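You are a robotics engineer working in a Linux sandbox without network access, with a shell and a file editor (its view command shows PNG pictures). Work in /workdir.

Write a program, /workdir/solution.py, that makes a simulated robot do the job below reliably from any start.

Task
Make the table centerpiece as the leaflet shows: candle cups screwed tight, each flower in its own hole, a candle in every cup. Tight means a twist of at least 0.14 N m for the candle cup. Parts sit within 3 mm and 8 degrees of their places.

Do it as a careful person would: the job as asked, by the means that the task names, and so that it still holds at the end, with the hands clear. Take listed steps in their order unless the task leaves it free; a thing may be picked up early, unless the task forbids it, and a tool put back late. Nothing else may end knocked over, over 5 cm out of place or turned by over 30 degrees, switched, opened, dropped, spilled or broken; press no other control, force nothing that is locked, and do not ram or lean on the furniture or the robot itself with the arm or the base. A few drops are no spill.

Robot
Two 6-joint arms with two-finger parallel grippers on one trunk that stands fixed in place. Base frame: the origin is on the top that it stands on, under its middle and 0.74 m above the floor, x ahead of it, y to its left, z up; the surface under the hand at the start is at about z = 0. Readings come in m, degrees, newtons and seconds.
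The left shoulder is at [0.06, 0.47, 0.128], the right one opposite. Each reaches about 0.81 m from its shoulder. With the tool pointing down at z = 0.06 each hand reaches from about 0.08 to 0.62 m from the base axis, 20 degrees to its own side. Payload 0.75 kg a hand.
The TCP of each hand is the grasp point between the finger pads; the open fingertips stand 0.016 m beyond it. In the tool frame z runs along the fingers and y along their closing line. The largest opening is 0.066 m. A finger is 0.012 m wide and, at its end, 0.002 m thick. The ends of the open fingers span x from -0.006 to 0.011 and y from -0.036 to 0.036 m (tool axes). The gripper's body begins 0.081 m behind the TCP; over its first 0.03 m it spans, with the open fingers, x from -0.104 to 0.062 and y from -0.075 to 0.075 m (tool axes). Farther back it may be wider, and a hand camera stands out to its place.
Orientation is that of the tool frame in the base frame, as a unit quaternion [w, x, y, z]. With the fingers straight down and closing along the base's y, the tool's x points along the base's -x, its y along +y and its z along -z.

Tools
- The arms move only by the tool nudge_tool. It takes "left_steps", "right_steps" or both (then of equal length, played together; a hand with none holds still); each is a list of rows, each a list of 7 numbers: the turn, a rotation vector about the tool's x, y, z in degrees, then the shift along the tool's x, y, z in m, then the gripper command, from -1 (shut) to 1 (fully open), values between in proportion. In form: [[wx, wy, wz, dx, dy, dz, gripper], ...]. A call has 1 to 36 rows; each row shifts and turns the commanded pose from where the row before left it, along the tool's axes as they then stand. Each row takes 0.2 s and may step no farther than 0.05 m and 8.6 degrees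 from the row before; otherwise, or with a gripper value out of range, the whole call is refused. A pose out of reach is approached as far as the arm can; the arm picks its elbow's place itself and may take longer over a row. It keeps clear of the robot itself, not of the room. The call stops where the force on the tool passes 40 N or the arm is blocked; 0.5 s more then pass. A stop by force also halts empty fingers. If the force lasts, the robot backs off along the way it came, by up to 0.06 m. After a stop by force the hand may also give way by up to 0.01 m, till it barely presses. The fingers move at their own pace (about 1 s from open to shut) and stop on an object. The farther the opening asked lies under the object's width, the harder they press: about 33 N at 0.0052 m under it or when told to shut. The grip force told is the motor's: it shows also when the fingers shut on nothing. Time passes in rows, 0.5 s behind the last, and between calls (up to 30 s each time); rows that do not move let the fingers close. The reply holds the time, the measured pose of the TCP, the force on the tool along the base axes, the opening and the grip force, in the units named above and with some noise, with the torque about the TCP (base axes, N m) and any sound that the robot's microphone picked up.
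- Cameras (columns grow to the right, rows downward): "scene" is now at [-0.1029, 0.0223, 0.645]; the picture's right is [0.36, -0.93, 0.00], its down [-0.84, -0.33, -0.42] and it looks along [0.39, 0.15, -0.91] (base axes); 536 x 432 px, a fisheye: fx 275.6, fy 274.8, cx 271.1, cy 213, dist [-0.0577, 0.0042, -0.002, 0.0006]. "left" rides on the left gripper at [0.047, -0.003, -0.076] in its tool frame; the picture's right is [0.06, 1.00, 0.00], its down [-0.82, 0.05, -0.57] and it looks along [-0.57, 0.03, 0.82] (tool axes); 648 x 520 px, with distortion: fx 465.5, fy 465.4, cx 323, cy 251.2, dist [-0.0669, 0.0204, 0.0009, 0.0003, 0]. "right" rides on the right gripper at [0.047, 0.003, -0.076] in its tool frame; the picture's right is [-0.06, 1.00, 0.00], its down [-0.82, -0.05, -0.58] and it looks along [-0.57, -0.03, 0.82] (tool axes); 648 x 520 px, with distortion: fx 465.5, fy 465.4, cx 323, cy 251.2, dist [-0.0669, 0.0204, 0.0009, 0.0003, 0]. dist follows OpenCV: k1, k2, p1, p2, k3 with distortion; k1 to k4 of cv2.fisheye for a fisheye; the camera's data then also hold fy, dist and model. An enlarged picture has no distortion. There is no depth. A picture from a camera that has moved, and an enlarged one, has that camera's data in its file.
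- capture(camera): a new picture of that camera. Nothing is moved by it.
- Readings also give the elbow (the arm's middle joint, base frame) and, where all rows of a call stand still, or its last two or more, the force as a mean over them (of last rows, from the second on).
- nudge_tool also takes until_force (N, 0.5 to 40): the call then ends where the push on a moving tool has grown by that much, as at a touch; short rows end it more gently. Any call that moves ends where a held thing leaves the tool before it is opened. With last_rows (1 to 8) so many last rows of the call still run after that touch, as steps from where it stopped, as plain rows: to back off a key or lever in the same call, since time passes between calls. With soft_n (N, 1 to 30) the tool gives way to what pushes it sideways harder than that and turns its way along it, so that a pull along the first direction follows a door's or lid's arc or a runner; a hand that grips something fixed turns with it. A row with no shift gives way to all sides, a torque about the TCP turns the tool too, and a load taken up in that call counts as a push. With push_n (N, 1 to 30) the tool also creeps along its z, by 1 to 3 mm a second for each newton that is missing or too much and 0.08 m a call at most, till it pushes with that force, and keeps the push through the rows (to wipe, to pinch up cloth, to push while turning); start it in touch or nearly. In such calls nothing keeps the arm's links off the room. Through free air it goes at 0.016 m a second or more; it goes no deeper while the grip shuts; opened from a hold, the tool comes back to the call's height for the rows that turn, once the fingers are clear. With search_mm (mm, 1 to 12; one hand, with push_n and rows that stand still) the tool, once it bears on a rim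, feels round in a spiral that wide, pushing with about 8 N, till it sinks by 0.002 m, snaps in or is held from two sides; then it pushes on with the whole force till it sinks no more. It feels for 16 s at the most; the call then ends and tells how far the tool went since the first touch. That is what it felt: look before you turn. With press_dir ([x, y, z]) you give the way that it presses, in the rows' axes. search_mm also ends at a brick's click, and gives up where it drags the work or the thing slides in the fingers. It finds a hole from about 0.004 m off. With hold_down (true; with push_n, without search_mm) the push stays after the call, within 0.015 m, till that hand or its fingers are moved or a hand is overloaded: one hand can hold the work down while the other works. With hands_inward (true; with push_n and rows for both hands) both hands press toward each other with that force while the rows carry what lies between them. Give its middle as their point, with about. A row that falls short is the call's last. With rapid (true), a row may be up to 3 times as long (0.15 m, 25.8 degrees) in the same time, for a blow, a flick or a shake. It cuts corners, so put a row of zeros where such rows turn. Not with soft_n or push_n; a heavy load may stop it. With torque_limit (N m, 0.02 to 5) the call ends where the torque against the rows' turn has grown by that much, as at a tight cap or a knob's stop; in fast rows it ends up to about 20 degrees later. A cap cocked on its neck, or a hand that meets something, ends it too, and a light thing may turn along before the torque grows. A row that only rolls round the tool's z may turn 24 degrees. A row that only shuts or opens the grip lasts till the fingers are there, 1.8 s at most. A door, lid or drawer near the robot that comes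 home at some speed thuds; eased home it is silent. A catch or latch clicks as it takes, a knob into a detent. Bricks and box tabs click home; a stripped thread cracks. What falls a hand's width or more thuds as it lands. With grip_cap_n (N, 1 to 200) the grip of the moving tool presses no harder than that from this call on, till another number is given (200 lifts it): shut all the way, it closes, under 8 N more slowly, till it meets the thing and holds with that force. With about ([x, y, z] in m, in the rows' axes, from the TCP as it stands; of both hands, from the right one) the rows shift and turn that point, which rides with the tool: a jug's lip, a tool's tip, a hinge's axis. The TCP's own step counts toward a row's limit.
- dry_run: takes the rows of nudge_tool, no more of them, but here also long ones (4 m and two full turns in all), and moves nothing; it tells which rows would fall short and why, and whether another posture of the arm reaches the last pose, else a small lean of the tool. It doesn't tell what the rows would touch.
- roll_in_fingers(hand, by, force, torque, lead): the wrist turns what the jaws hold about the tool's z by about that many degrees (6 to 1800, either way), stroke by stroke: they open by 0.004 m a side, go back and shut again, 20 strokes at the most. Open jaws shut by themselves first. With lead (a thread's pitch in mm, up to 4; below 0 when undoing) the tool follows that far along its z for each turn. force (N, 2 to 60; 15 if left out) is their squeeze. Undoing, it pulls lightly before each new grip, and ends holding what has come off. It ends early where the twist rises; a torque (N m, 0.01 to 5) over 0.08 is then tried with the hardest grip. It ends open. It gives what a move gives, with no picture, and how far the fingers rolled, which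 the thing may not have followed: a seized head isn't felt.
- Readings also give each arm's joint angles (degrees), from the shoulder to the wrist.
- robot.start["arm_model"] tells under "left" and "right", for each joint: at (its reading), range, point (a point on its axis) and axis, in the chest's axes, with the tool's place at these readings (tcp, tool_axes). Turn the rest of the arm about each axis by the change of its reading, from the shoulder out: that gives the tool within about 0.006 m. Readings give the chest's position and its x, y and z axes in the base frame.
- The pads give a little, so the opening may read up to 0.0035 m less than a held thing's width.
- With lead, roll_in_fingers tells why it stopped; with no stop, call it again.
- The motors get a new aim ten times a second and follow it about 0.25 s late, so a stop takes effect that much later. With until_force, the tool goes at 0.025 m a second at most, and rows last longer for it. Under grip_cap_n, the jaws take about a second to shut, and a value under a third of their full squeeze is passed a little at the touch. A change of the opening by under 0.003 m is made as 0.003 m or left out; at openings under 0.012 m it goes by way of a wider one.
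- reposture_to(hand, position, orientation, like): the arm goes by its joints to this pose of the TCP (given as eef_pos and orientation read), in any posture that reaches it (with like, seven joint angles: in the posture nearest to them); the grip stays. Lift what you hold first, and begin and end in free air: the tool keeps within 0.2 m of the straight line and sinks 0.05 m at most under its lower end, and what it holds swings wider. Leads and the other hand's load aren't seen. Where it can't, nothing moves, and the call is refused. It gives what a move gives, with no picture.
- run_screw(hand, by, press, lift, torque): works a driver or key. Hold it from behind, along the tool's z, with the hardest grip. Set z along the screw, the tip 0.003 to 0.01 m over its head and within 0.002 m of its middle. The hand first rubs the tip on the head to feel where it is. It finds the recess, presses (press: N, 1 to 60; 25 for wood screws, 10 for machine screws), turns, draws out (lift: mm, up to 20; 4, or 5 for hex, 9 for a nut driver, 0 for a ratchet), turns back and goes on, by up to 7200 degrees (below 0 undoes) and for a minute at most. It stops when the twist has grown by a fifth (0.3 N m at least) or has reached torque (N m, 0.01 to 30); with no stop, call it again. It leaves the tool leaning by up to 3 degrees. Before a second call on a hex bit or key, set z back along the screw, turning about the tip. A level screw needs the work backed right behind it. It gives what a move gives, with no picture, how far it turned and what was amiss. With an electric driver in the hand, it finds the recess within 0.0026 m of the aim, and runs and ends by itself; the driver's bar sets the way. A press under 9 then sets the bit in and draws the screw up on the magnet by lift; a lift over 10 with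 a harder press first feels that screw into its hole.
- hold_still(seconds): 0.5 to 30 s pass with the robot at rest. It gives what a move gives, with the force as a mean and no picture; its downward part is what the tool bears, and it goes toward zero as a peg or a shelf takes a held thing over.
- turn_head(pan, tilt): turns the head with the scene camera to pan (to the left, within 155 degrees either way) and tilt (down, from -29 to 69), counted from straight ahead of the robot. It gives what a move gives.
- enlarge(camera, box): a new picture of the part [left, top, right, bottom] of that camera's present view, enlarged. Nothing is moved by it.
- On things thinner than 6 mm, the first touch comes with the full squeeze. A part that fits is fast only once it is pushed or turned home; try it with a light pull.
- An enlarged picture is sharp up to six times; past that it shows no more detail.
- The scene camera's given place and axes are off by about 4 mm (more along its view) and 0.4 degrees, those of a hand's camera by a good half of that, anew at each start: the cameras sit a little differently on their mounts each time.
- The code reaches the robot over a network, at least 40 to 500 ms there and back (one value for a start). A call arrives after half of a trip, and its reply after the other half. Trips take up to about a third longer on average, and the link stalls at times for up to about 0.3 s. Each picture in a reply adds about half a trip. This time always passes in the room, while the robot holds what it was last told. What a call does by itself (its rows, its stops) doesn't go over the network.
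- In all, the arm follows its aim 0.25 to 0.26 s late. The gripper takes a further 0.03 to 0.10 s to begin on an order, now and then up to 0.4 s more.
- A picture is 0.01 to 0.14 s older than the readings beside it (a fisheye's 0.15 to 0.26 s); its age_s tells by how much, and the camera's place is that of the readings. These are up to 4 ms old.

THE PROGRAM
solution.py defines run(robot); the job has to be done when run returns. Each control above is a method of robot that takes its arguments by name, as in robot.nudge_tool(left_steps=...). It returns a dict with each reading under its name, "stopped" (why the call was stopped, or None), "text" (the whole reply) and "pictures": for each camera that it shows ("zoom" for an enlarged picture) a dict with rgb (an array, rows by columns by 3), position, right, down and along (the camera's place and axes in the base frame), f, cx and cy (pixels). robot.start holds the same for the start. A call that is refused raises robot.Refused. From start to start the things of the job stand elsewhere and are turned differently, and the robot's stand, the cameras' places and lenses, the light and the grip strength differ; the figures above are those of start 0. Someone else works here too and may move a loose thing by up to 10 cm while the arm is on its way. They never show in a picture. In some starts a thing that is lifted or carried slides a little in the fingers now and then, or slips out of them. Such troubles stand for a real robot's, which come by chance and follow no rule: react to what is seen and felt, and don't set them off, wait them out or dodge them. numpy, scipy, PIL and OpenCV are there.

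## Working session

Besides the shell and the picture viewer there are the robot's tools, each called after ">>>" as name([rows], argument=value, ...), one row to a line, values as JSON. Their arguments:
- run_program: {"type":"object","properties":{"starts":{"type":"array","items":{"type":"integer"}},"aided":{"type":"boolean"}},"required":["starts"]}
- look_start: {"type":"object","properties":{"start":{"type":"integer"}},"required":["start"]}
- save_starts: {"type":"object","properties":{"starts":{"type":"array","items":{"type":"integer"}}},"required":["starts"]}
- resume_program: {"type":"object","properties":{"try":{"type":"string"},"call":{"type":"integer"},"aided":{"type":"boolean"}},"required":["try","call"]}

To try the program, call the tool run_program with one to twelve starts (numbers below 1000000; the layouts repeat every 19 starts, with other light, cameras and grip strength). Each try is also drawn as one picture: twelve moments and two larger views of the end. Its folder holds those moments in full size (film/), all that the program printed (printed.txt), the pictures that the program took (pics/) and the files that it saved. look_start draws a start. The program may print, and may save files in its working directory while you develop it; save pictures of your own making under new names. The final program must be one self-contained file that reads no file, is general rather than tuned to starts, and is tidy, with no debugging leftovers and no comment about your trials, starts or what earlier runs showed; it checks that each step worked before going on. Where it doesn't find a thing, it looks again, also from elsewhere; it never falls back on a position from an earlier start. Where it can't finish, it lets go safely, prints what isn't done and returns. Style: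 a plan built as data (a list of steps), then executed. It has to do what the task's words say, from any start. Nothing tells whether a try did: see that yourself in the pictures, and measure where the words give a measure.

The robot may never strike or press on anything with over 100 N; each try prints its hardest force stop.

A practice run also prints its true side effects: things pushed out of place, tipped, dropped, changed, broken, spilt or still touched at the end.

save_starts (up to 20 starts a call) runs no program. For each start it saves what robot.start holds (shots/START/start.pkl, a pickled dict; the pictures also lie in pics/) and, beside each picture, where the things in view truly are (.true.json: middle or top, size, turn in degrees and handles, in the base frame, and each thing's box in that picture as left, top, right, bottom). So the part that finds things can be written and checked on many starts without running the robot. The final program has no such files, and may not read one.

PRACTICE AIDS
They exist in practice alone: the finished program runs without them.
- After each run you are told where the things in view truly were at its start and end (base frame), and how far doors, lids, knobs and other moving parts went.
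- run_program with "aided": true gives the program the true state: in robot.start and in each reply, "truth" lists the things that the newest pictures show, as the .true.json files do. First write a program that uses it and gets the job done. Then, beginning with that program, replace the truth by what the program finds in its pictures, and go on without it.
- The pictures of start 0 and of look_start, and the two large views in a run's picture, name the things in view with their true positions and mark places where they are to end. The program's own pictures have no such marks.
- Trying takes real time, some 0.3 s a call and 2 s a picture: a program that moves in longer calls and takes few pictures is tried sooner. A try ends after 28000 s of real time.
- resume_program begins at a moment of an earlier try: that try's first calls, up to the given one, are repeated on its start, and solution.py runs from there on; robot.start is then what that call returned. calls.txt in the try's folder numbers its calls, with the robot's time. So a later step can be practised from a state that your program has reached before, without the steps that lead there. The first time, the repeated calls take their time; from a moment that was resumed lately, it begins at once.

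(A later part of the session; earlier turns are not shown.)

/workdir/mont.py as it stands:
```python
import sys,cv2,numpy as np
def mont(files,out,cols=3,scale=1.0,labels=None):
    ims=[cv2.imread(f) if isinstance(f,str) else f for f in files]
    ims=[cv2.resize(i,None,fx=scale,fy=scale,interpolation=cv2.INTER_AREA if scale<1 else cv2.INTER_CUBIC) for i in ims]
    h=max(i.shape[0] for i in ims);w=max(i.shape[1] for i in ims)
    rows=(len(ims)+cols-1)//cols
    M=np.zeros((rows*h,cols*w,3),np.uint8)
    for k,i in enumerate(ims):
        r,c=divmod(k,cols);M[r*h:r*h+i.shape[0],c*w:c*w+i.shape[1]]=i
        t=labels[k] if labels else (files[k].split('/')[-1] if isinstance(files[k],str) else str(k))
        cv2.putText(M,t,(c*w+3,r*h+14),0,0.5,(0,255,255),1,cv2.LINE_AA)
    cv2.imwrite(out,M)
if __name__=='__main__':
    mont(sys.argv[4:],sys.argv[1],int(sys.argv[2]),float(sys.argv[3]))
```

View /workdir/v/a.png

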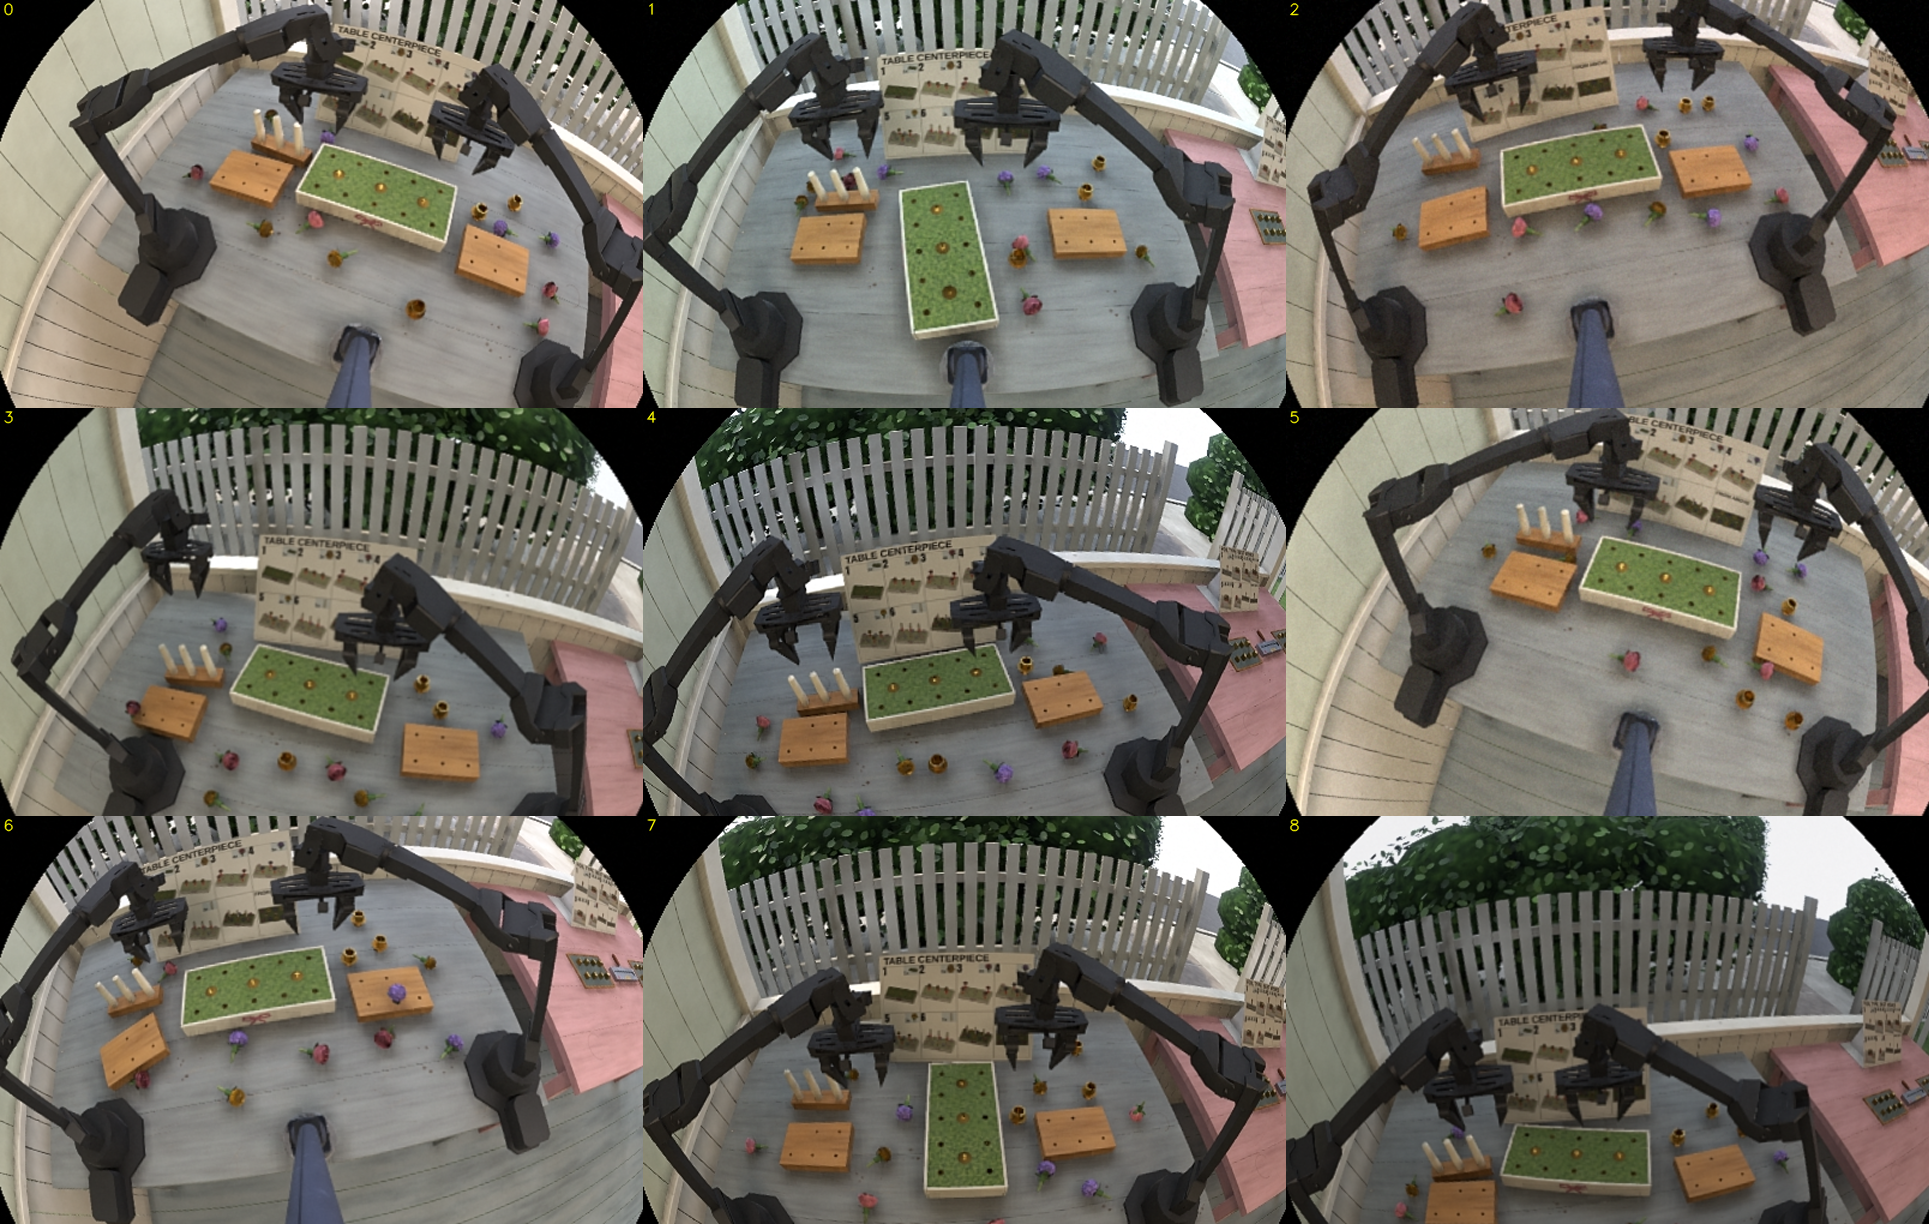

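View /workdir/v/b.png

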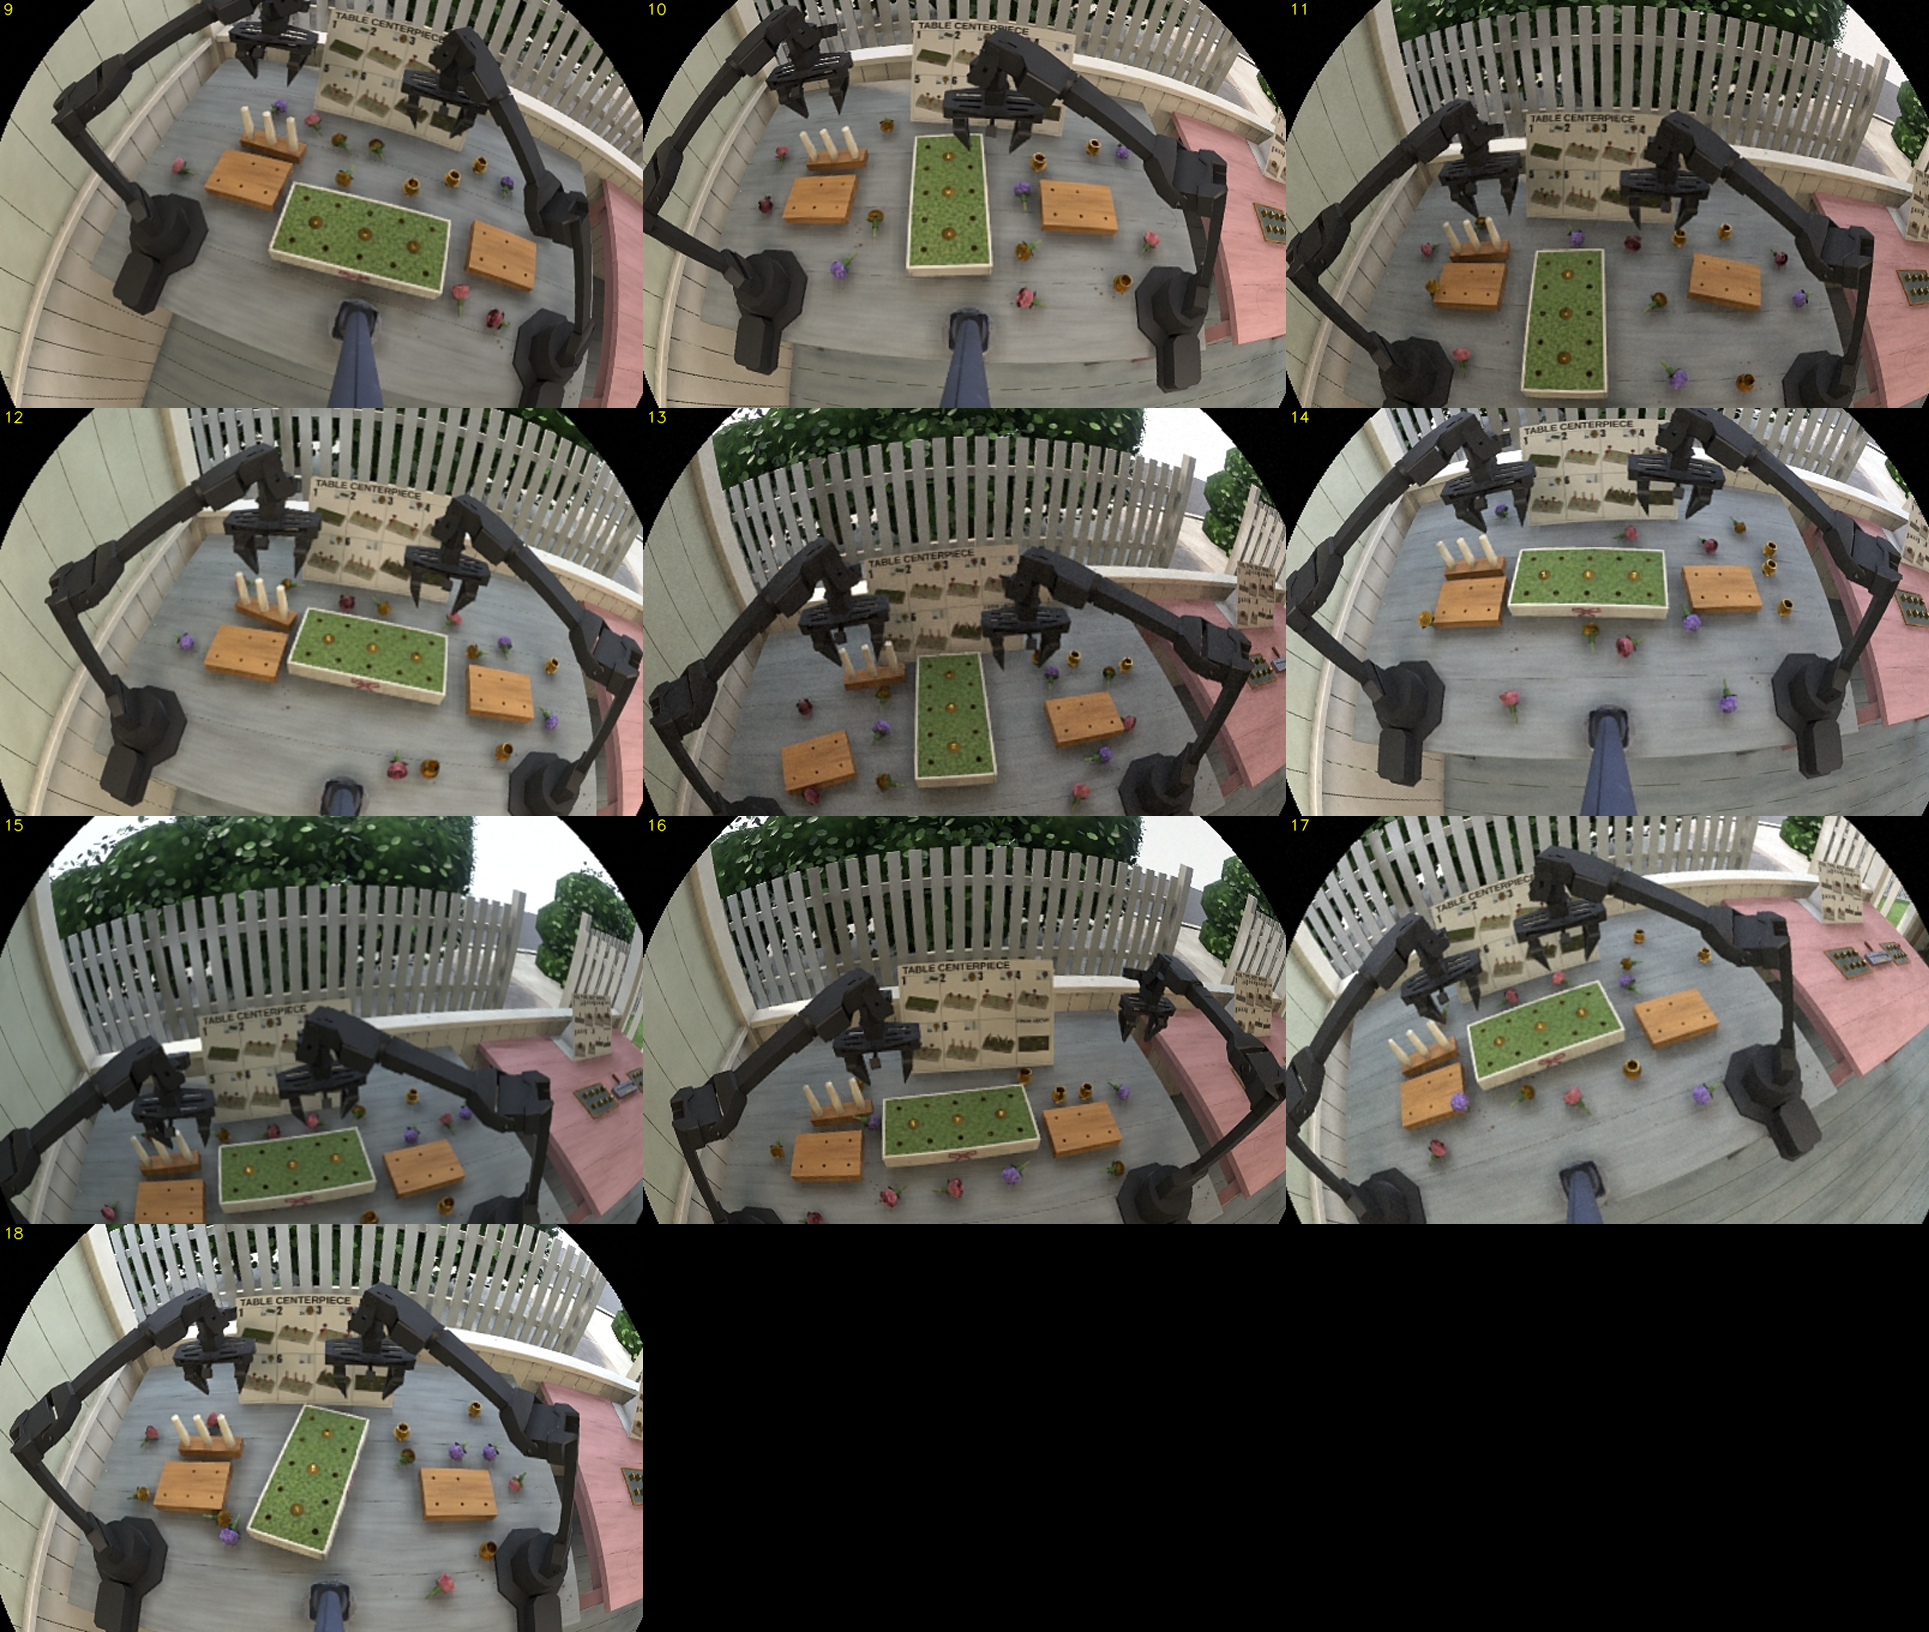

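```bash
cd /workdir; python3 -c "
import json,glob
for i in range(19):
    T={}
    for c in ['scene','left','right']:
        for t in json.load(open(f'shots/{i}/pics/000_{c}.true.json'))['things']:
            T[(t['name'],tuple(t['centre']))]=t
    print('==',i, len(T))
    print('; '.join(f\"{t['name'].split()[0][:3]} {t['centre'][0]:.2f} {t['centre'][1]:.2f} {int(t['centre'][2]*1000)} y{int(t['yaw'])} t{t['tilt']}\" for k,t in sorted(T.items())))
    ks=set()
    for t in T.values(): ks|=set(t)
print(ks)
"
```

```text
== 0 16
can 0.12 -0.09 20 y176 t0; can 0.49 -0.28 20 y92 t0; hyd 0.40 -0.26 20 y179 t90; hyd 0.43 -0.40 20 y13 t90; hyd 0.51 0.25 20 y-84 t90; mar 0.18 0.29 19 y0 t90; mar 0.18 0.09 19 y-137 t90; mar 0.52 0.43 19 y124 t90; mos 0.36 0.07 28 y-90 t0; ros 0.18 -0.39 13 y8 t71; ros 0.23 0.19 13 y53 t71; ros 0.26 0.55 13 y18 t71; ros 0.28 -0.43 13 y161 t71; tap 0.41 0.29 71 y-98 t0; tap 0.41 0.35 71 y-98 t0; tap 0.42 0.41 71 y-98 t0
== 1 16
can 0.23 -0.11 20 y-30 t0; can 0.42 -0.31 20 y96 t0; hyd 0.45 -0.11 20 y93 t90; hyd 0.47 -0.23 20 y139 t90; hyd 0.50 0.19 20 y173 t90; mar 0.23 -0.44 19 y123 t90; mar 0.41 0.44 19 y88 t90; mar 0.49 0.42 19 y-77 t90; mos 0.25 0.05 28 y-172 t0; ros 0.14 -0.13 13 y-72 t71; ros 0.26 -0.14 13 y-45 t71; ros 0.49 0.32 13 y-44 t71; ros 0.59 0.34 13 y-171 t71; tap 0.41 0.24 71 y-92 t0; tap 0.41 0.30 71 y-92 t0; tap 0.42 0.36 71 y-92 t0
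== 2 16
can 0.41 -0.25 20 y-90 t0; can 0.53 -0.35 20 y30 t0; hyd 0.18 -0.28 20 y-21 t90; hyd 0.22 -0.03 20 y38 t90; hyd 0.39 -0.50 20 y-116 t90; mar 0.20 -0.17 19 y41 t90; mar 0.31 0.46 19 y-30 t90; mar 0.48 -0.10 19 y-73 t90; mos 0.36 -0.03 28 y-90 t0; ros 0.07 0.17 13 y16 t71; ros 0.20 -0.49 13 y10 t71; ros 0.23 0.10 13 y157 t71; ros 0.54 -0.25 13 y158 t71; tap 0.47 0.24 71 y-100 t0; tap 0.48 0.30 71 y-100 t0; tap 0.49 0.36 71 y-100 t0
== 3 16
can 0.18 0.14 20 y68 t0; can 0.36 -0.19 20 y-99 t0; hyd 0.09 -0.14 20 y-111 t90; hyd 0.34 -0.35 20 y-115 t90; hyd 0.56 0.46 20 y-28 t90; mar 0.05 0.26 19 y161 t90; mar 0.13 -0.04 19 y-164 t90; mar 0.45 0.38 19 y122 t90; mos 0.37 0.13 28 y82 t0; ros 0.08 -0.29 13 y-31 t71; ros 0.16 0.28 13 y-18 t71; ros 0.19 0.05 13 y-57 t71; ros 0.20 0.57 30 y-11 t32; tap 0.35 0.51 71 y-84 t0; tap 0.36 0.45 71 y-84 t0; tap 0.37 0.39 71 y-84 t0
== 4 16
can 0.20 -0.01 20 y164 t0; can 0.43 -0.27 20 y114 t0; hyd 0.12 0.16 20 y-72 t90; hyd 0.17 -0.13 20 y-50 t90; hyd 0.53 -0.31 20 y122 t90; mar 0.22 0.07 19 y-71 t90; mar 0.25 0.45 19 y-171 t90; mar 0.40 -0.37 19 y166 t90; mos 0.41 -0.03 28 y93 t0; ros 0.15 0.25 13 y-101 t71; ros 0.17 -0.32 13 y171 t71; ros 0.35 0.45 13 y67 t71; ros 0.48 -0.52 13 y32 t71; tap 0.41 0.31 71 y-89 t0; tap 0.41 0.25 71 y-89 t0; tap 0.41 0.19 71 y-89 t0
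== 5 16
can 0.12 -0.33 20 y-6 t0; can 0.14 -0.20 20 y-3 t0; hyd 0.50 0.15 20 y86 t90; hyd 0.55 -0.32 20 y24 t90; hyd 0.56 -0.21 20 y-111 t90; mar 0.21 -0.12 19 y159 t90; mar 0.35 0.50 19 y-47 t90; mar 0.35 0.28 18 y15 t90; mos 0.35 0.03 28 y-89 t0; ros 0.15 0.07 13 y-7 t71; ros 0.22 -0.22 13 y-13 t71; ros 0.45 -0.22 13 y-166 t71; ros 0.52 0.28 13 y-147 t71; tap 0.41 0.35 71 y-90 t0; tap 0.41 0.41 71 y-90 t0; tap 0.41 0.29 71 y-90 t0
== 6 16
can 0.42 -0.17 20 y3 t0; can 0.56 -0.23 20 y-53 t0; hyd 0.13 -0.34 20 y32 t90; hyd 0.22 0.12 20 y68 t90; hyd 0.27 -0.24 44 y150 t0; mar 0.12 0.15 19 y-37 t90; mar 0.39 -0.36 19 y-43 t90; mar 0.59 0.44 19 y-29 t90; mos 0.37 0.07 28 y-91 t0; ros 0.18 -0.04 13 y-31 t71; ros 0.19 0.38 13 y8 t71; ros 0.20 -0.21 13 y-134 t71; ros 0.50 0.32 13 y27 t71; tap 0.43 0.35 71 y-90 t0; tap 0.43 0.41 71 y-90 t0; tap 0.43 0.47 71 y-90 t0
== 7 16
can 0.42 -0.36 20 y-164 t0; can 0.58 -0.38 20 y172 t0; hyd 0.14 -0.30 20 y142 t90; hyd 0.20 -0.19 19 y61 t90; hyd 0.41 0.11 20 y-100 t90; mar 0.27 0.17 19 y40 t90; mar 0.46 -0.23 19 y-85 t90; mar 0.52 0.28 19 y20 t90; mos 0.35 -0.03 28 y-2 t0; ros 0.08 -0.08 13 y107 t71; ros 0.14 0.19 13 y82 t71; ros 0.30 0.52 13 y-168 t71; ros 0.33 -0.49 34 y131 t180; tap 0.44 0.29 71 y-93 t0; tap 0.45 0.35 71 y-93 t0; tap 0.45 0.41 71 y-93 t0
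== 8 16
can 0.43 -0.28 20 y-75 t0; can 0.50 -0.41 20 y-13 t0; hyd 0.09 -0.32 20 y-172 t90; hyd 0.27 -0.54 20 y86 t90; hyd 0.53 0.33 20 y31 t90; mar 0.15 0.29 19 y-170 t90; mar 0.20 -0.12 19 y-145 t90; mar 0.36 0.43 19 y-92 t90; mos 0.40 -0.02 28 y-103 t0; ros 0.16 -0.22 13 y160 t71; ros 0.17 0.12 13 y-72 t71; ros 0.18 -0.02 13 y-76 t71; ros 0.27 0.44 13 y159 t71; tap 0.40 0.35 71 y-84 t0; tap 0.41 0.29 71 y-84 t0; tap 0.42 0.23 71 y-84 t0
== 9 16
can 0.34 -0.04 20 y106 t0; can 0.41 -0.13 20 y-127 t0; can 0.49 -0.20 20 y130 t0; hyd 0.45 -0.28 20 y79 t90; hyd 0.48 0.36 20 y63 t90; mar 0.33 0.11 19 y-105 t90; mar 0.41 0.15 19 y147 t90; mar 0.42 0.06 19 y122 t90; mos 0.18 0.03 28 y-87 t0; ros 0.10 -0.31 13 y179 t71; ros 0.12 -0.20 13 y108 t71; ros 0.23 0.51 13 y176 t71; ros 0.46 0.23 13 y138 t71; tap 0.36 0.26 71 y-95 t0; tap 0.36 0.32 71 y-95 t0; tap 0.37 0.38 71 y-95 t0
== 10 16
can 0.42 -0.15 20 y-36 t0; can 0.49 -0.31 20 y-107 t0; hyd 0.13 0.27 20 y-131 t90; hyd 0.31 -0.11 20 y95 t90; hyd 0.51 -0.41 20 y-97 t90; mar 0.19 -0.12 19 y-144 t90; mar 0.23 0.22 19 y95 t90; mar 0.56 0.25 19 y-71 t90; mos 0.30 0.06 28 y4 t0; ros 0.07 -0.13 13 y166 t71; ros 0.21 -0.42 13 y48 t71; ros 0.30 0.56 13 y-55 t71; ros 0.45 0.56 13 y104 t71; tap 0.42 0.37 71 y-89 t0; tap 0.42 0.43 71 y-89 t0; tap 0.43 0.31 71 y-89 t0
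== 11 16
can 0.10 -0.27 20 y16 t0; can 0.49 -0.15 20 y-133 t0; hyd 0.13 -0.11 20 y-52 t90; hyd 0.31 -0.47 20 y-158 t90; hyd 0.50 0.13 20 y-60 t90; mar 0.28 0.48 29 y63 t30; mar 0.29 -0.07 19 y42 t90; mar 0.52 0.41 19 y88 t90; mos 0.25 0.12 28 y-176 t0; ros 0.12 0.34 13 y102 t71; ros 0.44 0.55 13 y-125 t71; ros 0.46 -0.43 13 y-77 t71; ros 0.49 -0.03 13 y-98 t71; tap 0.43 0.45 71 y-82 t0; tap 0.43 0.39 71 y-82 t0; tap 0.44 0.33 71 y-82 t0
== 12 16
can 0.15 -0.34 20 y73 t0; can 0.41 -0.53 20 y-19 t0; hyd 0.26 -0.48 20 y-49 t90; hyd 0.30 0.47 20 y-21 t90; hyd 0.44 -0.37 20 y89 t90; mar 0.41 -0.28 19 y-172 t90; mar 0.51 -0.02 19 y-48 t90; mar 0.54 0.23 19 y-175 t90; mos 0.35 -0.01 28 y-93 t0; ros 0.10 -0.10 13 y-89 t71; ros 0.50 -0.21 13 y47 t71; ros 0.52 0.07 13 y-83 t71; ros 0.54 0.36 13 y-170 t71; tap 0.41 0.21 71 y-105 t0; tap 0.43 0.27 71 y-105 t0; tap 0.45 0.33 71 y-105 t0
== 13 16
can 0.49 -0.38 20 y-98 t0; can 0.51 -0.28 20 y97 t0; hyd 0.19 -0.34 20 y-1 t90; hyd 0.32 0.15 20 y63 t90; hyd 0.43 -0.29 20 y65 t90; mar 0.20 0.12 19 y164 t90; mar 0.41 -0.46 19 y62 t90; mar 0.42 0.15 19 y81 t90; mos 0.36 -0.02 28 y-3 t0; ros 0.10 -0.26 13 y56 t71; ros 0.17 0.33 13 y-167 t71; ros 0.28 -0.45 12 y-65 t72; ros 0.44 0.38 13 y-51 t71; tap 0.50 0.23 71 y-87 t0; tap 0.51 0.17 71 y-87 t0; tap 0.51 0.11 71 y-87 t0
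== 14 16
can 0.28 -0.45 20 y-108 t0; can 0.47 -0.46 20 y156 t0; hyd 0.07 -0.24 20 y-89 t90; hyd 0.25 -0.18 19 y-70 t90; hyd 0.62 0.29 20 y128 t90; mar 0.20 0.03 19 y93 t90; mar 0.25 0.43 40 y134 t3; mar 0.57 -0.38 19 y-67 t90; mos 0.35 0.04 28 y-93 t0; ros 0.05 0.20 13 y105 t71; ros 0.19 -0.05 13 y-149 t71; ros 0.49 -0.27 13 y-68 t71; ros 0.50 -0.05 13 y1 t71; tap 0.42 0.28 71 y-91 t0; tap 0.42 0.34 71 y-91 t0; tap 0.42 0.40 71 y-91 t0
== 15 16
can 0.20 -0.17 20 y29 t0; can 0.54 -0.40 20 y-64 t0; hyd 0.15 0.30 20 y-74 t90; hyd 0.42 -0.36 20 y-128 t90; hyd 0.46 -0.55 20 y-116 t90; mar 0.51 -0.22 19 y52 t90; mar 0.51 0.16 19 y-26 t90; mar 0.53 0.39 19 y-7 t90; mos 0.36 -0.03 28 y-90 t0; ros 0.29 0.46 13 y-106 t71; ros 0.42 -0.47 13 y102 t71; ros 0.49 0.02 13 y-9 t71; ros 0.51 -0.12 13 y177 t71; tap 0.42 0.35 71 y-87 t0; tap 0.42 0.29 71 y-87 t0; tap 0.43 0.23 71 y-87 t0
== 16 16
can 0.41 -0.39 20 y149 t0; can 0.41 -0.31 20 y87 t0; hyd 0.22 -0.15 20 y-149 t90; hyd 0.39 0.18 33 y-66 t132; hyd 0.40 -0.49 20 y-53 t90; mar 0.17 -0.37 19 y-5 t90; mar 0.34 0.43 19 y-83 t90; mar 0.53 0.20 19 y-130 t90; mos 0.35 -0.04 28 y-90 t0; ros 0.07 -0.14 13 y-87 t71; ros 0.13 0.32 13 y-5 t71; ros 0.20 0.00 13 y-7 t71; ros 0.20 0.11 13 y-139 t71; tap 0.42 0.31 71 y-87 t0; tap 0.43 0.25 71 y-87 t0; tap 0.43 0.19 71 y-87 t0
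== 17 16
can 0.20 -0.18 20 y-167 t0; can 0.62 -0.38 20 y176 t0; hyd 0.09 -0.32 20 y-171 t90; hyd 0.24 0.20 44 y-153 t4; hyd 0.43 -0.27 20 y107 t90; mar 0.22 0.07 19 y23 t90; mar 0.51 -0.32 19 y173 t90; mar 0.55 0.23 19 y-123 t90; mos 0.37 -0.02 28 y-89 t0; ros 0.16 0.30 13 y34 t71; ros 0.17 -0.05 13 y118 t71; ros 0.52 -0.12 13 y146 t71; ros 0.52 0.05 13 y5 t71; tap 0.42 0.34 71 y-88 t0; tap 0.42 0.28 71 y-88 t0; tap 0.42 0.23 71 y-88 t0
== 18 16
can 0.42 -0.17 20 y-52 t0; can 0.52 -0.40 20 y133 t0; hyd 0.15 0.21 20 y-108 t90; hyd 0.38 -0.32 20 y-137 t90; hyd 0.38 -0.42 20 y-137 t90; mar 0.17 0.25 18 y-5 t90; mar 0.22 0.49 19 y18 t90; mar 0.34 -0.16 19 y44 t90; mos 0.29 0.04 28 y-16 t0; ros 0.03 -0.22 13 y34 t71; ros 0.29 -0.47 34 y-26 t180; ros 0.40 0.52 13 y47 t71; ros 0.45 0.30 13 y167 t71; tap 0.36 0.25 71 y-92 t0; tap 0.37 0.31 71 y-92 t0; tap 0.37 0.37 71 y-92 t0
{'centre', 'name', 'yaw', 'box', 'size', 'foot_top_z', 'tilt'}
```

```bash
cd /workdir; cat > solution.py <<'E'
import numpy as np
def run(robot):
    print(robot.start.keys())
    print([m for m in dir(robot) if not m.startswith('_')])
    r=robot.turn_head(pan=0,tilt=30)
    print(r['text'], r.keys(), r['pictures'].keys())
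    r=robot.nudge_tool(left_steps=[[0,0,0,0.01,0.04,0,1]]*5, right_steps=[[0,0,0,0.01,-0.05,0,1]]*5)
    print(r['text'], r.keys(), r['pictures'].keys())
    r=robot.capture(camera='scene')
    print(r['text'], r.keys(), r['pictures'].keys())
    p=r['pictures']['scene']
    def px(P):
        d=np.array(P)-p['position'];v=np.array([d@p['right'],d@p['down'],d@p['along']])
        th=np.arctan2(np.hypot(v[0],v[1]),v[2]);n=np.hypot(v[0],v[1])
        return np.array([p['cx']+p['f']*th*v[0]/n,p['cy']+p['f']*th*v[1]/n])
    c=px([0.66,0.05,0.13])
    r=robot.enlarge(camera='scene',box=[int(c[0]-90),int(c[1]-70),int(c[0]+90),int(c[1]+70)])
    print(r['text'], r.keys(), {k:v for k,v in r['pictures']['zoom'].items() if k!='rgb'}, r['pictures']['zoom']['rgb'].shape)
    for dx in (-40,40):
        for dy in (-25,25):
            r=robot.enlarge(camera='scene',box=[int(c[0]+dx-45),int(c[1]+dy-35),int(c[0]+dx+45),int(c[1]+dy+35)])
    r=robot.turn_head(pan=0,tilt=55)
    r=robot.enlarge(camera='scene',box=[180,120,360,260])
    print(r.get('truth'))
E
```

```text
(no output)
```

>>> run_program(starts=[0], aided=true)

```text
start 0: the program crashed; ended at 2 s after 2 calls; force stops 0; side effects: none; picture: runs/003_start0/film.png
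truly, at the start (base frame, m): moss planter middle [0.36, 0.07, 0.028], turned -90.0 degrees; rose pick middle [0.259, 0.552, 0.013], turned 18.0 degrees; marigold pick middle [0.18, 0.093, 0.019], turned -137.0 degrees; hydrangea pick middle [0.507, 0.253, 0.02], turned -84.0 degrees; marigold pick middle [0.177, 0.293, 0.019], turned 0.0 degrees; rose pick middle [0.277, -0.432, 0.013], turned 161.0 degrees; rose pick middle [0.225, 0.194, 0.013], turned 53.0 degrees; hydrangea pick middle [0.395, -0.262, 0.02], turned 179.0 degrees; marigold pick middle [0.515, 0.433, 0.019], turned 124.0 degrees; hydrangea pick middle [0.428, -0.399, 0.02], turned 13.0 degrees; rose pick middle [0.182, -0.385, 0.013], turned 8.0 degrees; taper candle middle [0.421, 0.412, 0.071], turned -98.0 degrees; taper candle middle [0.413, 0.353, 0.071], turned -98.0 degrees; taper candle middle [0.405, 0.293, 0.071], turned -98.0 degrees; candle cup middle [0.495, -0.282, 0.02], turned 92.0 degrees; candle cup middle [0.123, -0.085, 0.02], turned 176.0 degrees
truly, at the end (base frame, m): moss planter middle [0.36, 0.07, 0.028], turned -90.0 degrees; rose pick middle [0.259, 0.552, 0.013], turned 18.0 degrees; marigold pick middle [0.18, 0.093, 0.019], turned -137.0 degrees; hydrangea pick middle [0.507, 0.253, 0.02], turned -84.0 degrees; marigold pick middle [0.177, 0.293, 0.019], turned 0.0 degrees; rose pick middle [0.277, -0.432, 0.013], turned 161.0 degrees; rose pick middle [0.225, 0.194, 0.013], turned 53.0 degrees; hydrangea pick middle [0.395, -0.262, 0.02], turned 179.0 degrees; marigold pick middle [0.515, 0.433, 0.019], turned 124.0 degrees; hydrangea pick middle [0.428, -0.399, 0.02], turned 13.0 degrees; rose pick middle [0.182, -0.385, 0.013], turned 8.0 degrees; taper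 candle middle [0.421, 0.412, 0.071], turned -98.0 degrees; taper candle middle [0.413, 0.353, 0.071], turned -98.0 degrees; taper candle middle [0.405, 0.293, 0.071], turned -98.0 degrees; candle cup middle [0.495, -0.282, 0.02], turned 92.0 degrees; candle cup middle [0.123, -0.085, 0.02], turned 176.0 degrees
dict_keys(['stopped', 'text', 'time', 'left_eef_pos', 'left_orientation', 'left_force', 'left_ft_torque', 'left_gripper_width', 'left_finger_force', 'left_joint angles', 'left_elbow', 'right_eef_pos', 'right_orientation', 'right_force', 'right_ft_torque', 'right_gripper_width', 'right_finger_force', 'right_joint angles', 'right_elbow', 'chest position', 'chest axes', 'head pan, tilt', 'truth', 'pictures', 'arm_model'])
['Refused', 'start']
time: 1.5
left_eef_pos: [0.2973, 0.1942, 0.2661]
left_orientation: [-0.003, 0.0, 1.0, 0.005]
left_force: [1.7, -0.8, 1.0]
left_ft_torque: [0.02, 0.09, 0.0]
left_gripper_width: 0.0659
left_finger_force: 0.0
left_joint angles: [49.4, 1.8, 0.0, 80.6, -0.1, 98.3, 49.3]
left_elbow: [0.105, 0.4179, 0.4258]
right_eef_pos: [0.3463, -0.0717, 0.2275]
right_orientation: [-0.004, -0.001, 1.0, -0.007]
right_force: [-0.2, -2.0, -1.1]
right_ft_torque: [-0.08, 0.02, -0.01]
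right_gripper_width: 0.0659
right_finger_force: 0.0
right_joint angles: [54.3, 30.2, 0.0, 46.4, 0.0, 104.4, 54.2]
right_elbow: [0.178, -0.3059, 0.3569]
chest position: [0.0002, 0.0, 0.128]
chest axes: [[1.0, 0.0, 0.0], [0.0, 1.0, 0.0], [0.0, 0.0, 1.0]]
head pan, tilt: [-0.1, 30.0] dict_keys(['stopped', 'text', 'time', 'left_eef_pos', 'left_orientation', 'left_force', 'left_ft_torque', 'left_gripper_width', 'left_finger_force', 'left_joint angles', 'left_elbow', 'right_eef_pos', 'right_orientation', 'right_force', 'right_ft_torque', 'right_gripper_width', 'right_finger_force', 'right_joint angles', 'right_elbow', 'chest position', 'chest axes', 'head pan, tilt', 'truth', 'pictures']) dict_keys([])
Traceback (most recent call last):
  File "solution.py", line 7, in run
    r=robot.nudge_tool(left_steps=[[0,0,0,0.01,0.04,0,1]]*5, right_steps=[[0,0,0,0.01,-0.05,0,1]]*5)
Refused: row 1 steps farther than a row can; nothing moved
```

```bash
cd /workdir; cat > solution.py <<'E'
import numpy as np, time
def run(robot):
    r=robot.turn_head(pan=0,tilt=30)
    t=time.time()
    r=robot.nudge_tool(left_steps=[[0,0,0,0.0,0.04,0,1]]*5, right_steps=[[0,0,0,0.01,-0.045,0,1]]*6)
    print(r['pictures'].keys(), r['time'], time.time()-t, r['left_eef_pos'], r['right_eef_pos'])
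    r=robot.capture(camera='scene')
    print(r['pictures'].keys(), r['time'], time.time()-t)
    p=r['pictures']['scene']
    def px(P):
        d=np.array(P)-p['position'];v=np.array([d@p['right'],d@p['down'],d@p['along']])
        th=np.arctan2(np.hypot(v[0],v[1]),v[2]);n=np.hypot(v[0],v[1])
        return np.array([p['cx']+p['f']*th*v[0]/n,p['cy']+p['f']*th*v[1]/n])
    c=px([0.66,0.05,0.13])
    r=robot.enlarge(camera='scene',box=[int(c[0]-80),int(c[1]-60),int(c[0]+80),int(c[1]+60)])
    print(r['text'][-600:], {k:v for k,v in r['pictures']['zoom'].items() if k!='rgb'}, r['pictures']['zoom']['rgb'].shape, time.time()-t)
    r=robot.turn_head(pan=0,tilt=55)
    r=robot.enlarge(camera='scene',box=[180,120,360,260])
    r=robot.enlarge(camera='scene',box=[330,120,430,220])
    r=robot.enlarge(camera='scene',box=[20,60,520,360])
    print({k:v for k,v in r['pictures']['zoom'].items() if k!='rgb'}, r['pictures']['zoom']['rgb'].shape, time.time()-t)
    r=robot.capture(camera='right')
    r=robot.enlarge(camera='right',box=[200,100,450,300])
    print({k:v for k,v in r['pictures']['zoom'].items() if k!='rgb'}, r['pictures']['zoom']['rgb'].shape, time.time()-t)
    print(len(r.get('truth')), r['time'])
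E
```

```text
(no output)
```

>>> run_program(starts=[0], aided=true)

```text
start 0: the program crashed; ended at 2 s after 2 calls; force stops 0; side effects: none; picture: runs/004_start0/film.png
truly, at the start (base frame, m): moss planter middle [0.36, 0.07, 0.028], turned -90.0 degrees; rose pick middle [0.259, 0.552, 0.013], turned 18.0 degrees; marigold pick middle [0.18, 0.093, 0.019], turned -137.0 degrees; hydrangea pick middle [0.507, 0.253, 0.02], turned -84.0 degrees; marigold pick middle [0.177, 0.293, 0.019], turned 0.0 degrees; rose pick middle [0.277, -0.432, 0.013], turned 161.0 degrees; rose pick middle [0.225, 0.194, 0.013], turned 53.0 degrees; hydrangea pick middle [0.395, -0.262, 0.02], turned 179.0 degrees; marigold pick middle [0.515, 0.433, 0.019], turned 124.0 degrees; hydrangea pick middle [0.428, -0.399, 0.02], turned 13.0 degrees; rose pick middle [0.182, -0.385, 0.013], turned 8.0 degrees; taper candle middle [0.421, 0.412, 0.071], turned -98.0 degrees; taper candle middle [0.413, 0.353, 0.071], turned -98.0 degrees; taper candle middle [0.405, 0.293, 0.071], turned -98.0 degrees; candle cup middle [0.495, -0.282, 0.02], turned 92.0 degrees; candle cup middle [0.123, -0.085, 0.02], turned 176.0 degrees
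truly, at the end (base frame, m): moss planter middle [0.36, 0.07, 0.028], turned -90.0 degrees; rose pick middle [0.259, 0.552, 0.013], turned 18.0 degrees; marigold pick middle [0.18, 0.093, 0.019], turned -137.0 degrees; hydrangea pick middle [0.507, 0.253, 0.02], turned -84.0 degrees; marigold pick middle [0.177, 0.293, 0.019], turned 0.0 degrees; rose pick middle [0.277, -0.432, 0.013], turned 161.0 degrees; rose pick middle [0.225, 0.194, 0.013], turned 53.0 degrees; hydrangea pick middle [0.395, -0.262, 0.02], turned 179.0 degrees; marigold pick middle [0.515, 0.433, 0.019], turned 124.0 degrees; hydrangea pick middle [0.428, -0.399, 0.02], turned 13.0 degrees; rose pick middle [0.182, -0.385, 0.013], turned 8.0 degrees; taper candle middle [0.421, 0.412, 0.071], turned -98.0 degrees; taper candle middle [0.413, 0.353, 0.071], turned -98.0 degrees; taper candle middle [0.405, 0.293, 0.071], turned -98.0 degrees; candle cup middle [0.495, -0.282, 0.02], turned 92.0 degrees; candle cup middle [0.123, -0.085, 0.02], turned 176.0 degrees
Traceback (most recent call last):
  File "solution.py", line 5, in run
    r=robot.nudge_tool(left_steps=[[0,0,0,0.0,0.04,0,1]]*5, right_steps=[[0,0,0,0.01,-0.045,0,1]]*6)
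Refused: give rows for one hand, or as many for the one as for the other
```

```bash
cd /workdir; sed -i 's/\[\[0,0,0,0.0,0.04,0,1\]\]\*5/[[0,0,0,0.0,0.035,0,1]]*6/' solution.py
```

```text
(no output)
```

>>> run_program(starts=[0], aided=true)

```text
start 0: the program crashed; ended at 3 s after 3 calls; force stops 0; side effects: none; picture: runs/005_start0/film.png
truly, at the start (base frame, m): moss planter middle [0.36, 0.07, 0.028], turned -90.0 degrees; rose pick middle [0.259, 0.552, 0.013], turned 18.0 degrees; marigold pick middle [0.18, 0.093, 0.019], turned -137.0 degrees; hydrangea pick middle [0.507, 0.253, 0.02], turned -84.0 degrees; marigold pick middle [0.177, 0.293, 0.019], turned 0.0 degrees; rose pick middle [0.277, -0.432, 0.013], turned 161.0 degrees; rose pick middle [0.225, 0.194, 0.013], turned 53.0 degrees; hydrangea pick middle [0.395, -0.262, 0.02], turned 179.0 degrees; marigold pick middle [0.515, 0.433, 0.019], turned 124.0 degrees; hydrangea pick middle [0.428, -0.399, 0.02], turned 13.0 degrees; rose pick middle [0.182, -0.385, 0.013], turned 8.0 degrees; taper candle middle [0.421, 0.412, 0.071], turned -98.0 degrees; taper candle middle [0.413, 0.353, 0.071], turned -98.0 degrees; taper candle middle [0.405, 0.293, 0.071], turned -98.0 degrees; candle cup middle [0.495, -0.282, 0.02], turned 92.0 degrees; candle cup middle [0.123, -0.085, 0.02], turned 176.0 degrees
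truly, at the end (base frame, m): moss planter middle [0.36, 0.07, 0.028], turned -90.0 degrees; rose pick middle [0.259, 0.552, 0.013], turned 18.0 degrees; marigold pick middle [0.18, 0.093, 0.019], turned -137.0 degrees; hydrangea pick middle [0.507, 0.253, 0.02], turned -84.0 degrees; marigold pick middle [0.177, 0.293, 0.019], turned 0.0 degrees; rose pick middle [0.277, -0.432, 0.013], turned 161.0 degrees; rose pick middle [0.225, 0.194, 0.013], turned 53.0 degrees; hydrangea pick middle [0.395, -0.262, 0.02], turned 179.0 degrees; marigold pick middle [0.515, 0.433, 0.019], turned 124.0 degrees; hydrangea pick middle [0.428, -0.399, 0.02], turned 13.0 degrees; rose pick middle [0.182, -0.385, 0.013], turned 8.0 degrees; taper candle middle [0.421, 0.412, 0.071], turned -98.0 degrees; taper candle middle [0.413, 0.353, 0.071], turned -98.0 degrees; taper candle middle [0.405, 0.293, 0.071], turned -98.0 degrees; candle cup middle [0.495, -0.282, 0.02], turned 92.0 degrees; candle cup middle [0.123, -0.085, 0.02], turned 176.0 degrees
dict_keys([]) 3.2 1.345794439315796 [0.3004, 0.4024, 0.2671] [0.2907, -0.3394, 0.2294]
Traceback (most recent call last):
  File "solution.py", line 8, in run
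    print(r['pictures'].keys(), r['time'], time.time()-t)
                                ~^^^^^^^^
KeyError: 'time'
```

```bash
cd /workdir; sed -i "s/print(r\['pictures'\].keys(), r\['time'\], time.time()-t)/print(r.keys(), r['text'], time.time()-t)/; s/print(len(r.get('truth')), r\['time'\])/print(len(r.get('truth',[])))/" solution.py
```

```text
(no output)
```

>>> run_program(starts=[0], aided=true)

```text
start 0: the program ran to its end; ended at 5 s after 10 calls; force stops 0; side effects: none; picture: runs/006_start0/film.png
truly, at the start (base frame, m): moss planter middle [0.36, 0.07, 0.028], turned -90.0 degrees; rose pick middle [0.259, 0.552, 0.013], turned 18.0 degrees; marigold pick middle [0.18, 0.093, 0.019], turned -137.0 degrees; hydrangea pick middle [0.507, 0.253, 0.02], turned -84.0 degrees; marigold pick middle [0.177, 0.293, 0.019], turned 0.0 degrees; rose pick middle [0.277, -0.432, 0.013], turned 161.0 degrees; rose pick middle [0.225, 0.194, 0.013], turned 53.0 degrees; hydrangea pick middle [0.395, -0.262, 0.02], turned 179.0 degrees; marigold pick middle [0.515, 0.433, 0.019], turned 124.0 degrees; hydrangea pick middle [0.428, -0.399, 0.02], turned 13.0 degrees; rose pick middle [0.182, -0.385, 0.013], turned 8.0 degrees; taper candle middle [0.421, 0.412, 0.071], turned -98.0 degrees; taper candle middle [0.413, 0.353, 0.071], turned -98.0 degrees; taper candle middle [0.405, 0.293, 0.071], turned -98.0 degrees; candle cup middle [0.495, -0.282, 0.02], turned 92.0 degrees; candle cup middle [0.123, -0.085, 0.02], turned 176.0 degrees
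truly, at the end (base frame, m): moss planter middle [0.36, 0.07, 0.028], turned -90.0 degrees; rose pick middle [0.259, 0.552, 0.013], turned 18.0 degrees; marigold pick middle [0.18, 0.093, 0.019], turned -137.0 degrees; hydrangea pick middle [0.507, 0.253, 0.02], turned -84.0 degrees; marigold pick middle [0.177, 0.293, 0.019], turned 0.0 degrees; rose pick middle [0.277, -0.432, 0.013], turned 161.0 degrees; rose pick middle [0.225, 0.194, 0.013], turned 53.0 degrees; hydrangea pick middle [0.395, -0.262, 0.02], turned 179.0 degrees; marigold pick middle [0.515, 0.433, 0.019], turned 124.0 degrees; hydrangea pick middle [0.428, -0.399, 0.02], turned 13.0 degrees; rose pick middle [0.182, -0.385, 0.013], turned 8.0 degrees; taper candle middle [0.421, 0.412, 0.071], turned -98.0 degrees; taper candle middle [0.413, 0.353, 0.071], turned -98.0 degrees; taper candle middle [0.405, 0.293, 0.071], turned -98.0 degrees; candle cup middle [0.495, -0.282, 0.02], turned 92.0 degrees; candle cup middle [0.123, -0.085, 0.02], turned 176.0 degrees
dict_keys([]) 3.3 1.1611566543579102 [0.3, 0.402, 0.267] [0.2899, -0.3394, 0.2292]
dict_keys(['stopped', 'text', 'taken', 'truth', 'pictures']) taken 2.2227659225463867
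3.05 times; it has an f, cx and cy of its own {'position': array([-6.850e-02, -1.000e-04,  6.931e-01]), 'right': array([-5.e-04, -1.e+00,  0.e+00]), 'down': array([-4.994e-01,  3.000e-04, -8.663e-01]), 'along': array([ 8.663e-01, -5.000e-04, -4.994e-01]), 'f': 841.6, 'cx': 325.8, 'cy': 140.0, 'age_s': 0.225} (536, 536, 3) 3.03416109085083
{'position': array([-8.730e-02, -1.000e-04,  6.566e-01]), 'right': array([-5.e-04, -1.e+00,  0.e+00]), 'down': array([-8.195e-01,  4.000e-04, -5.730e-01]), 'along': array([ 5.730e-01, -3.000e-04, -8.195e-01]), 'f': 125.0, 'cx': 267.8, 'cy': 267.8, 'age_s': 0.209} (536, 536, 3) 6.097357273101807
{'position': array([ 0.2434, -0.3384,  0.3045]), 'right': array([ 0.0593,  0.9982, -0.0049]), 'down': array([ 0.8243, -0.0462,  0.5643]), 'along': array([ 0.563 , -0.0375, -0.8256]), 'f': 1191.9, 'cx': 318.8, 'cy': 393.0, 'age_s': 0.1} (520, 648, 3) 7.5250489711761475
16
```

```bash
cd /workdir; ls runs/006_start0 runs/006_start0/pics; cat runs/006_start0/calls.txt; python3 mont.py v/a.png 3 1.0 $(ls runs/006_start0/pics/*zoom*.png) runs/006_start0/pics/*9*right.png
```

```text
runs/006_start0:
calls.txt
film
film.png
pics
printed.txt
solution.py

runs/006_start0/pics:
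000_left.json
000_left.png
000_right.json
000_right.png
000_scene.json
000_scene.png
003_scene.json
003_scene.png
004_zoom.json
004_zoom.png
006_zoom.json
006_zoom.png
007_zoom.json
007_zoom.png
008_zoom.json
008_zoom.png
009_right.json
009_right.png
010_zoom.json
010_zoom.png
1 1.5 s turn_head
2 3.3 s nudge_tool
3 3.3 s capture
4 3.4 s enlarge
5 4.8 s turn_head
6 4.9 s enlarge
7 5.0 s enlarge
8 5.1 s enlarge
9 5.2 s capture
10 5.2 s enlarge
```

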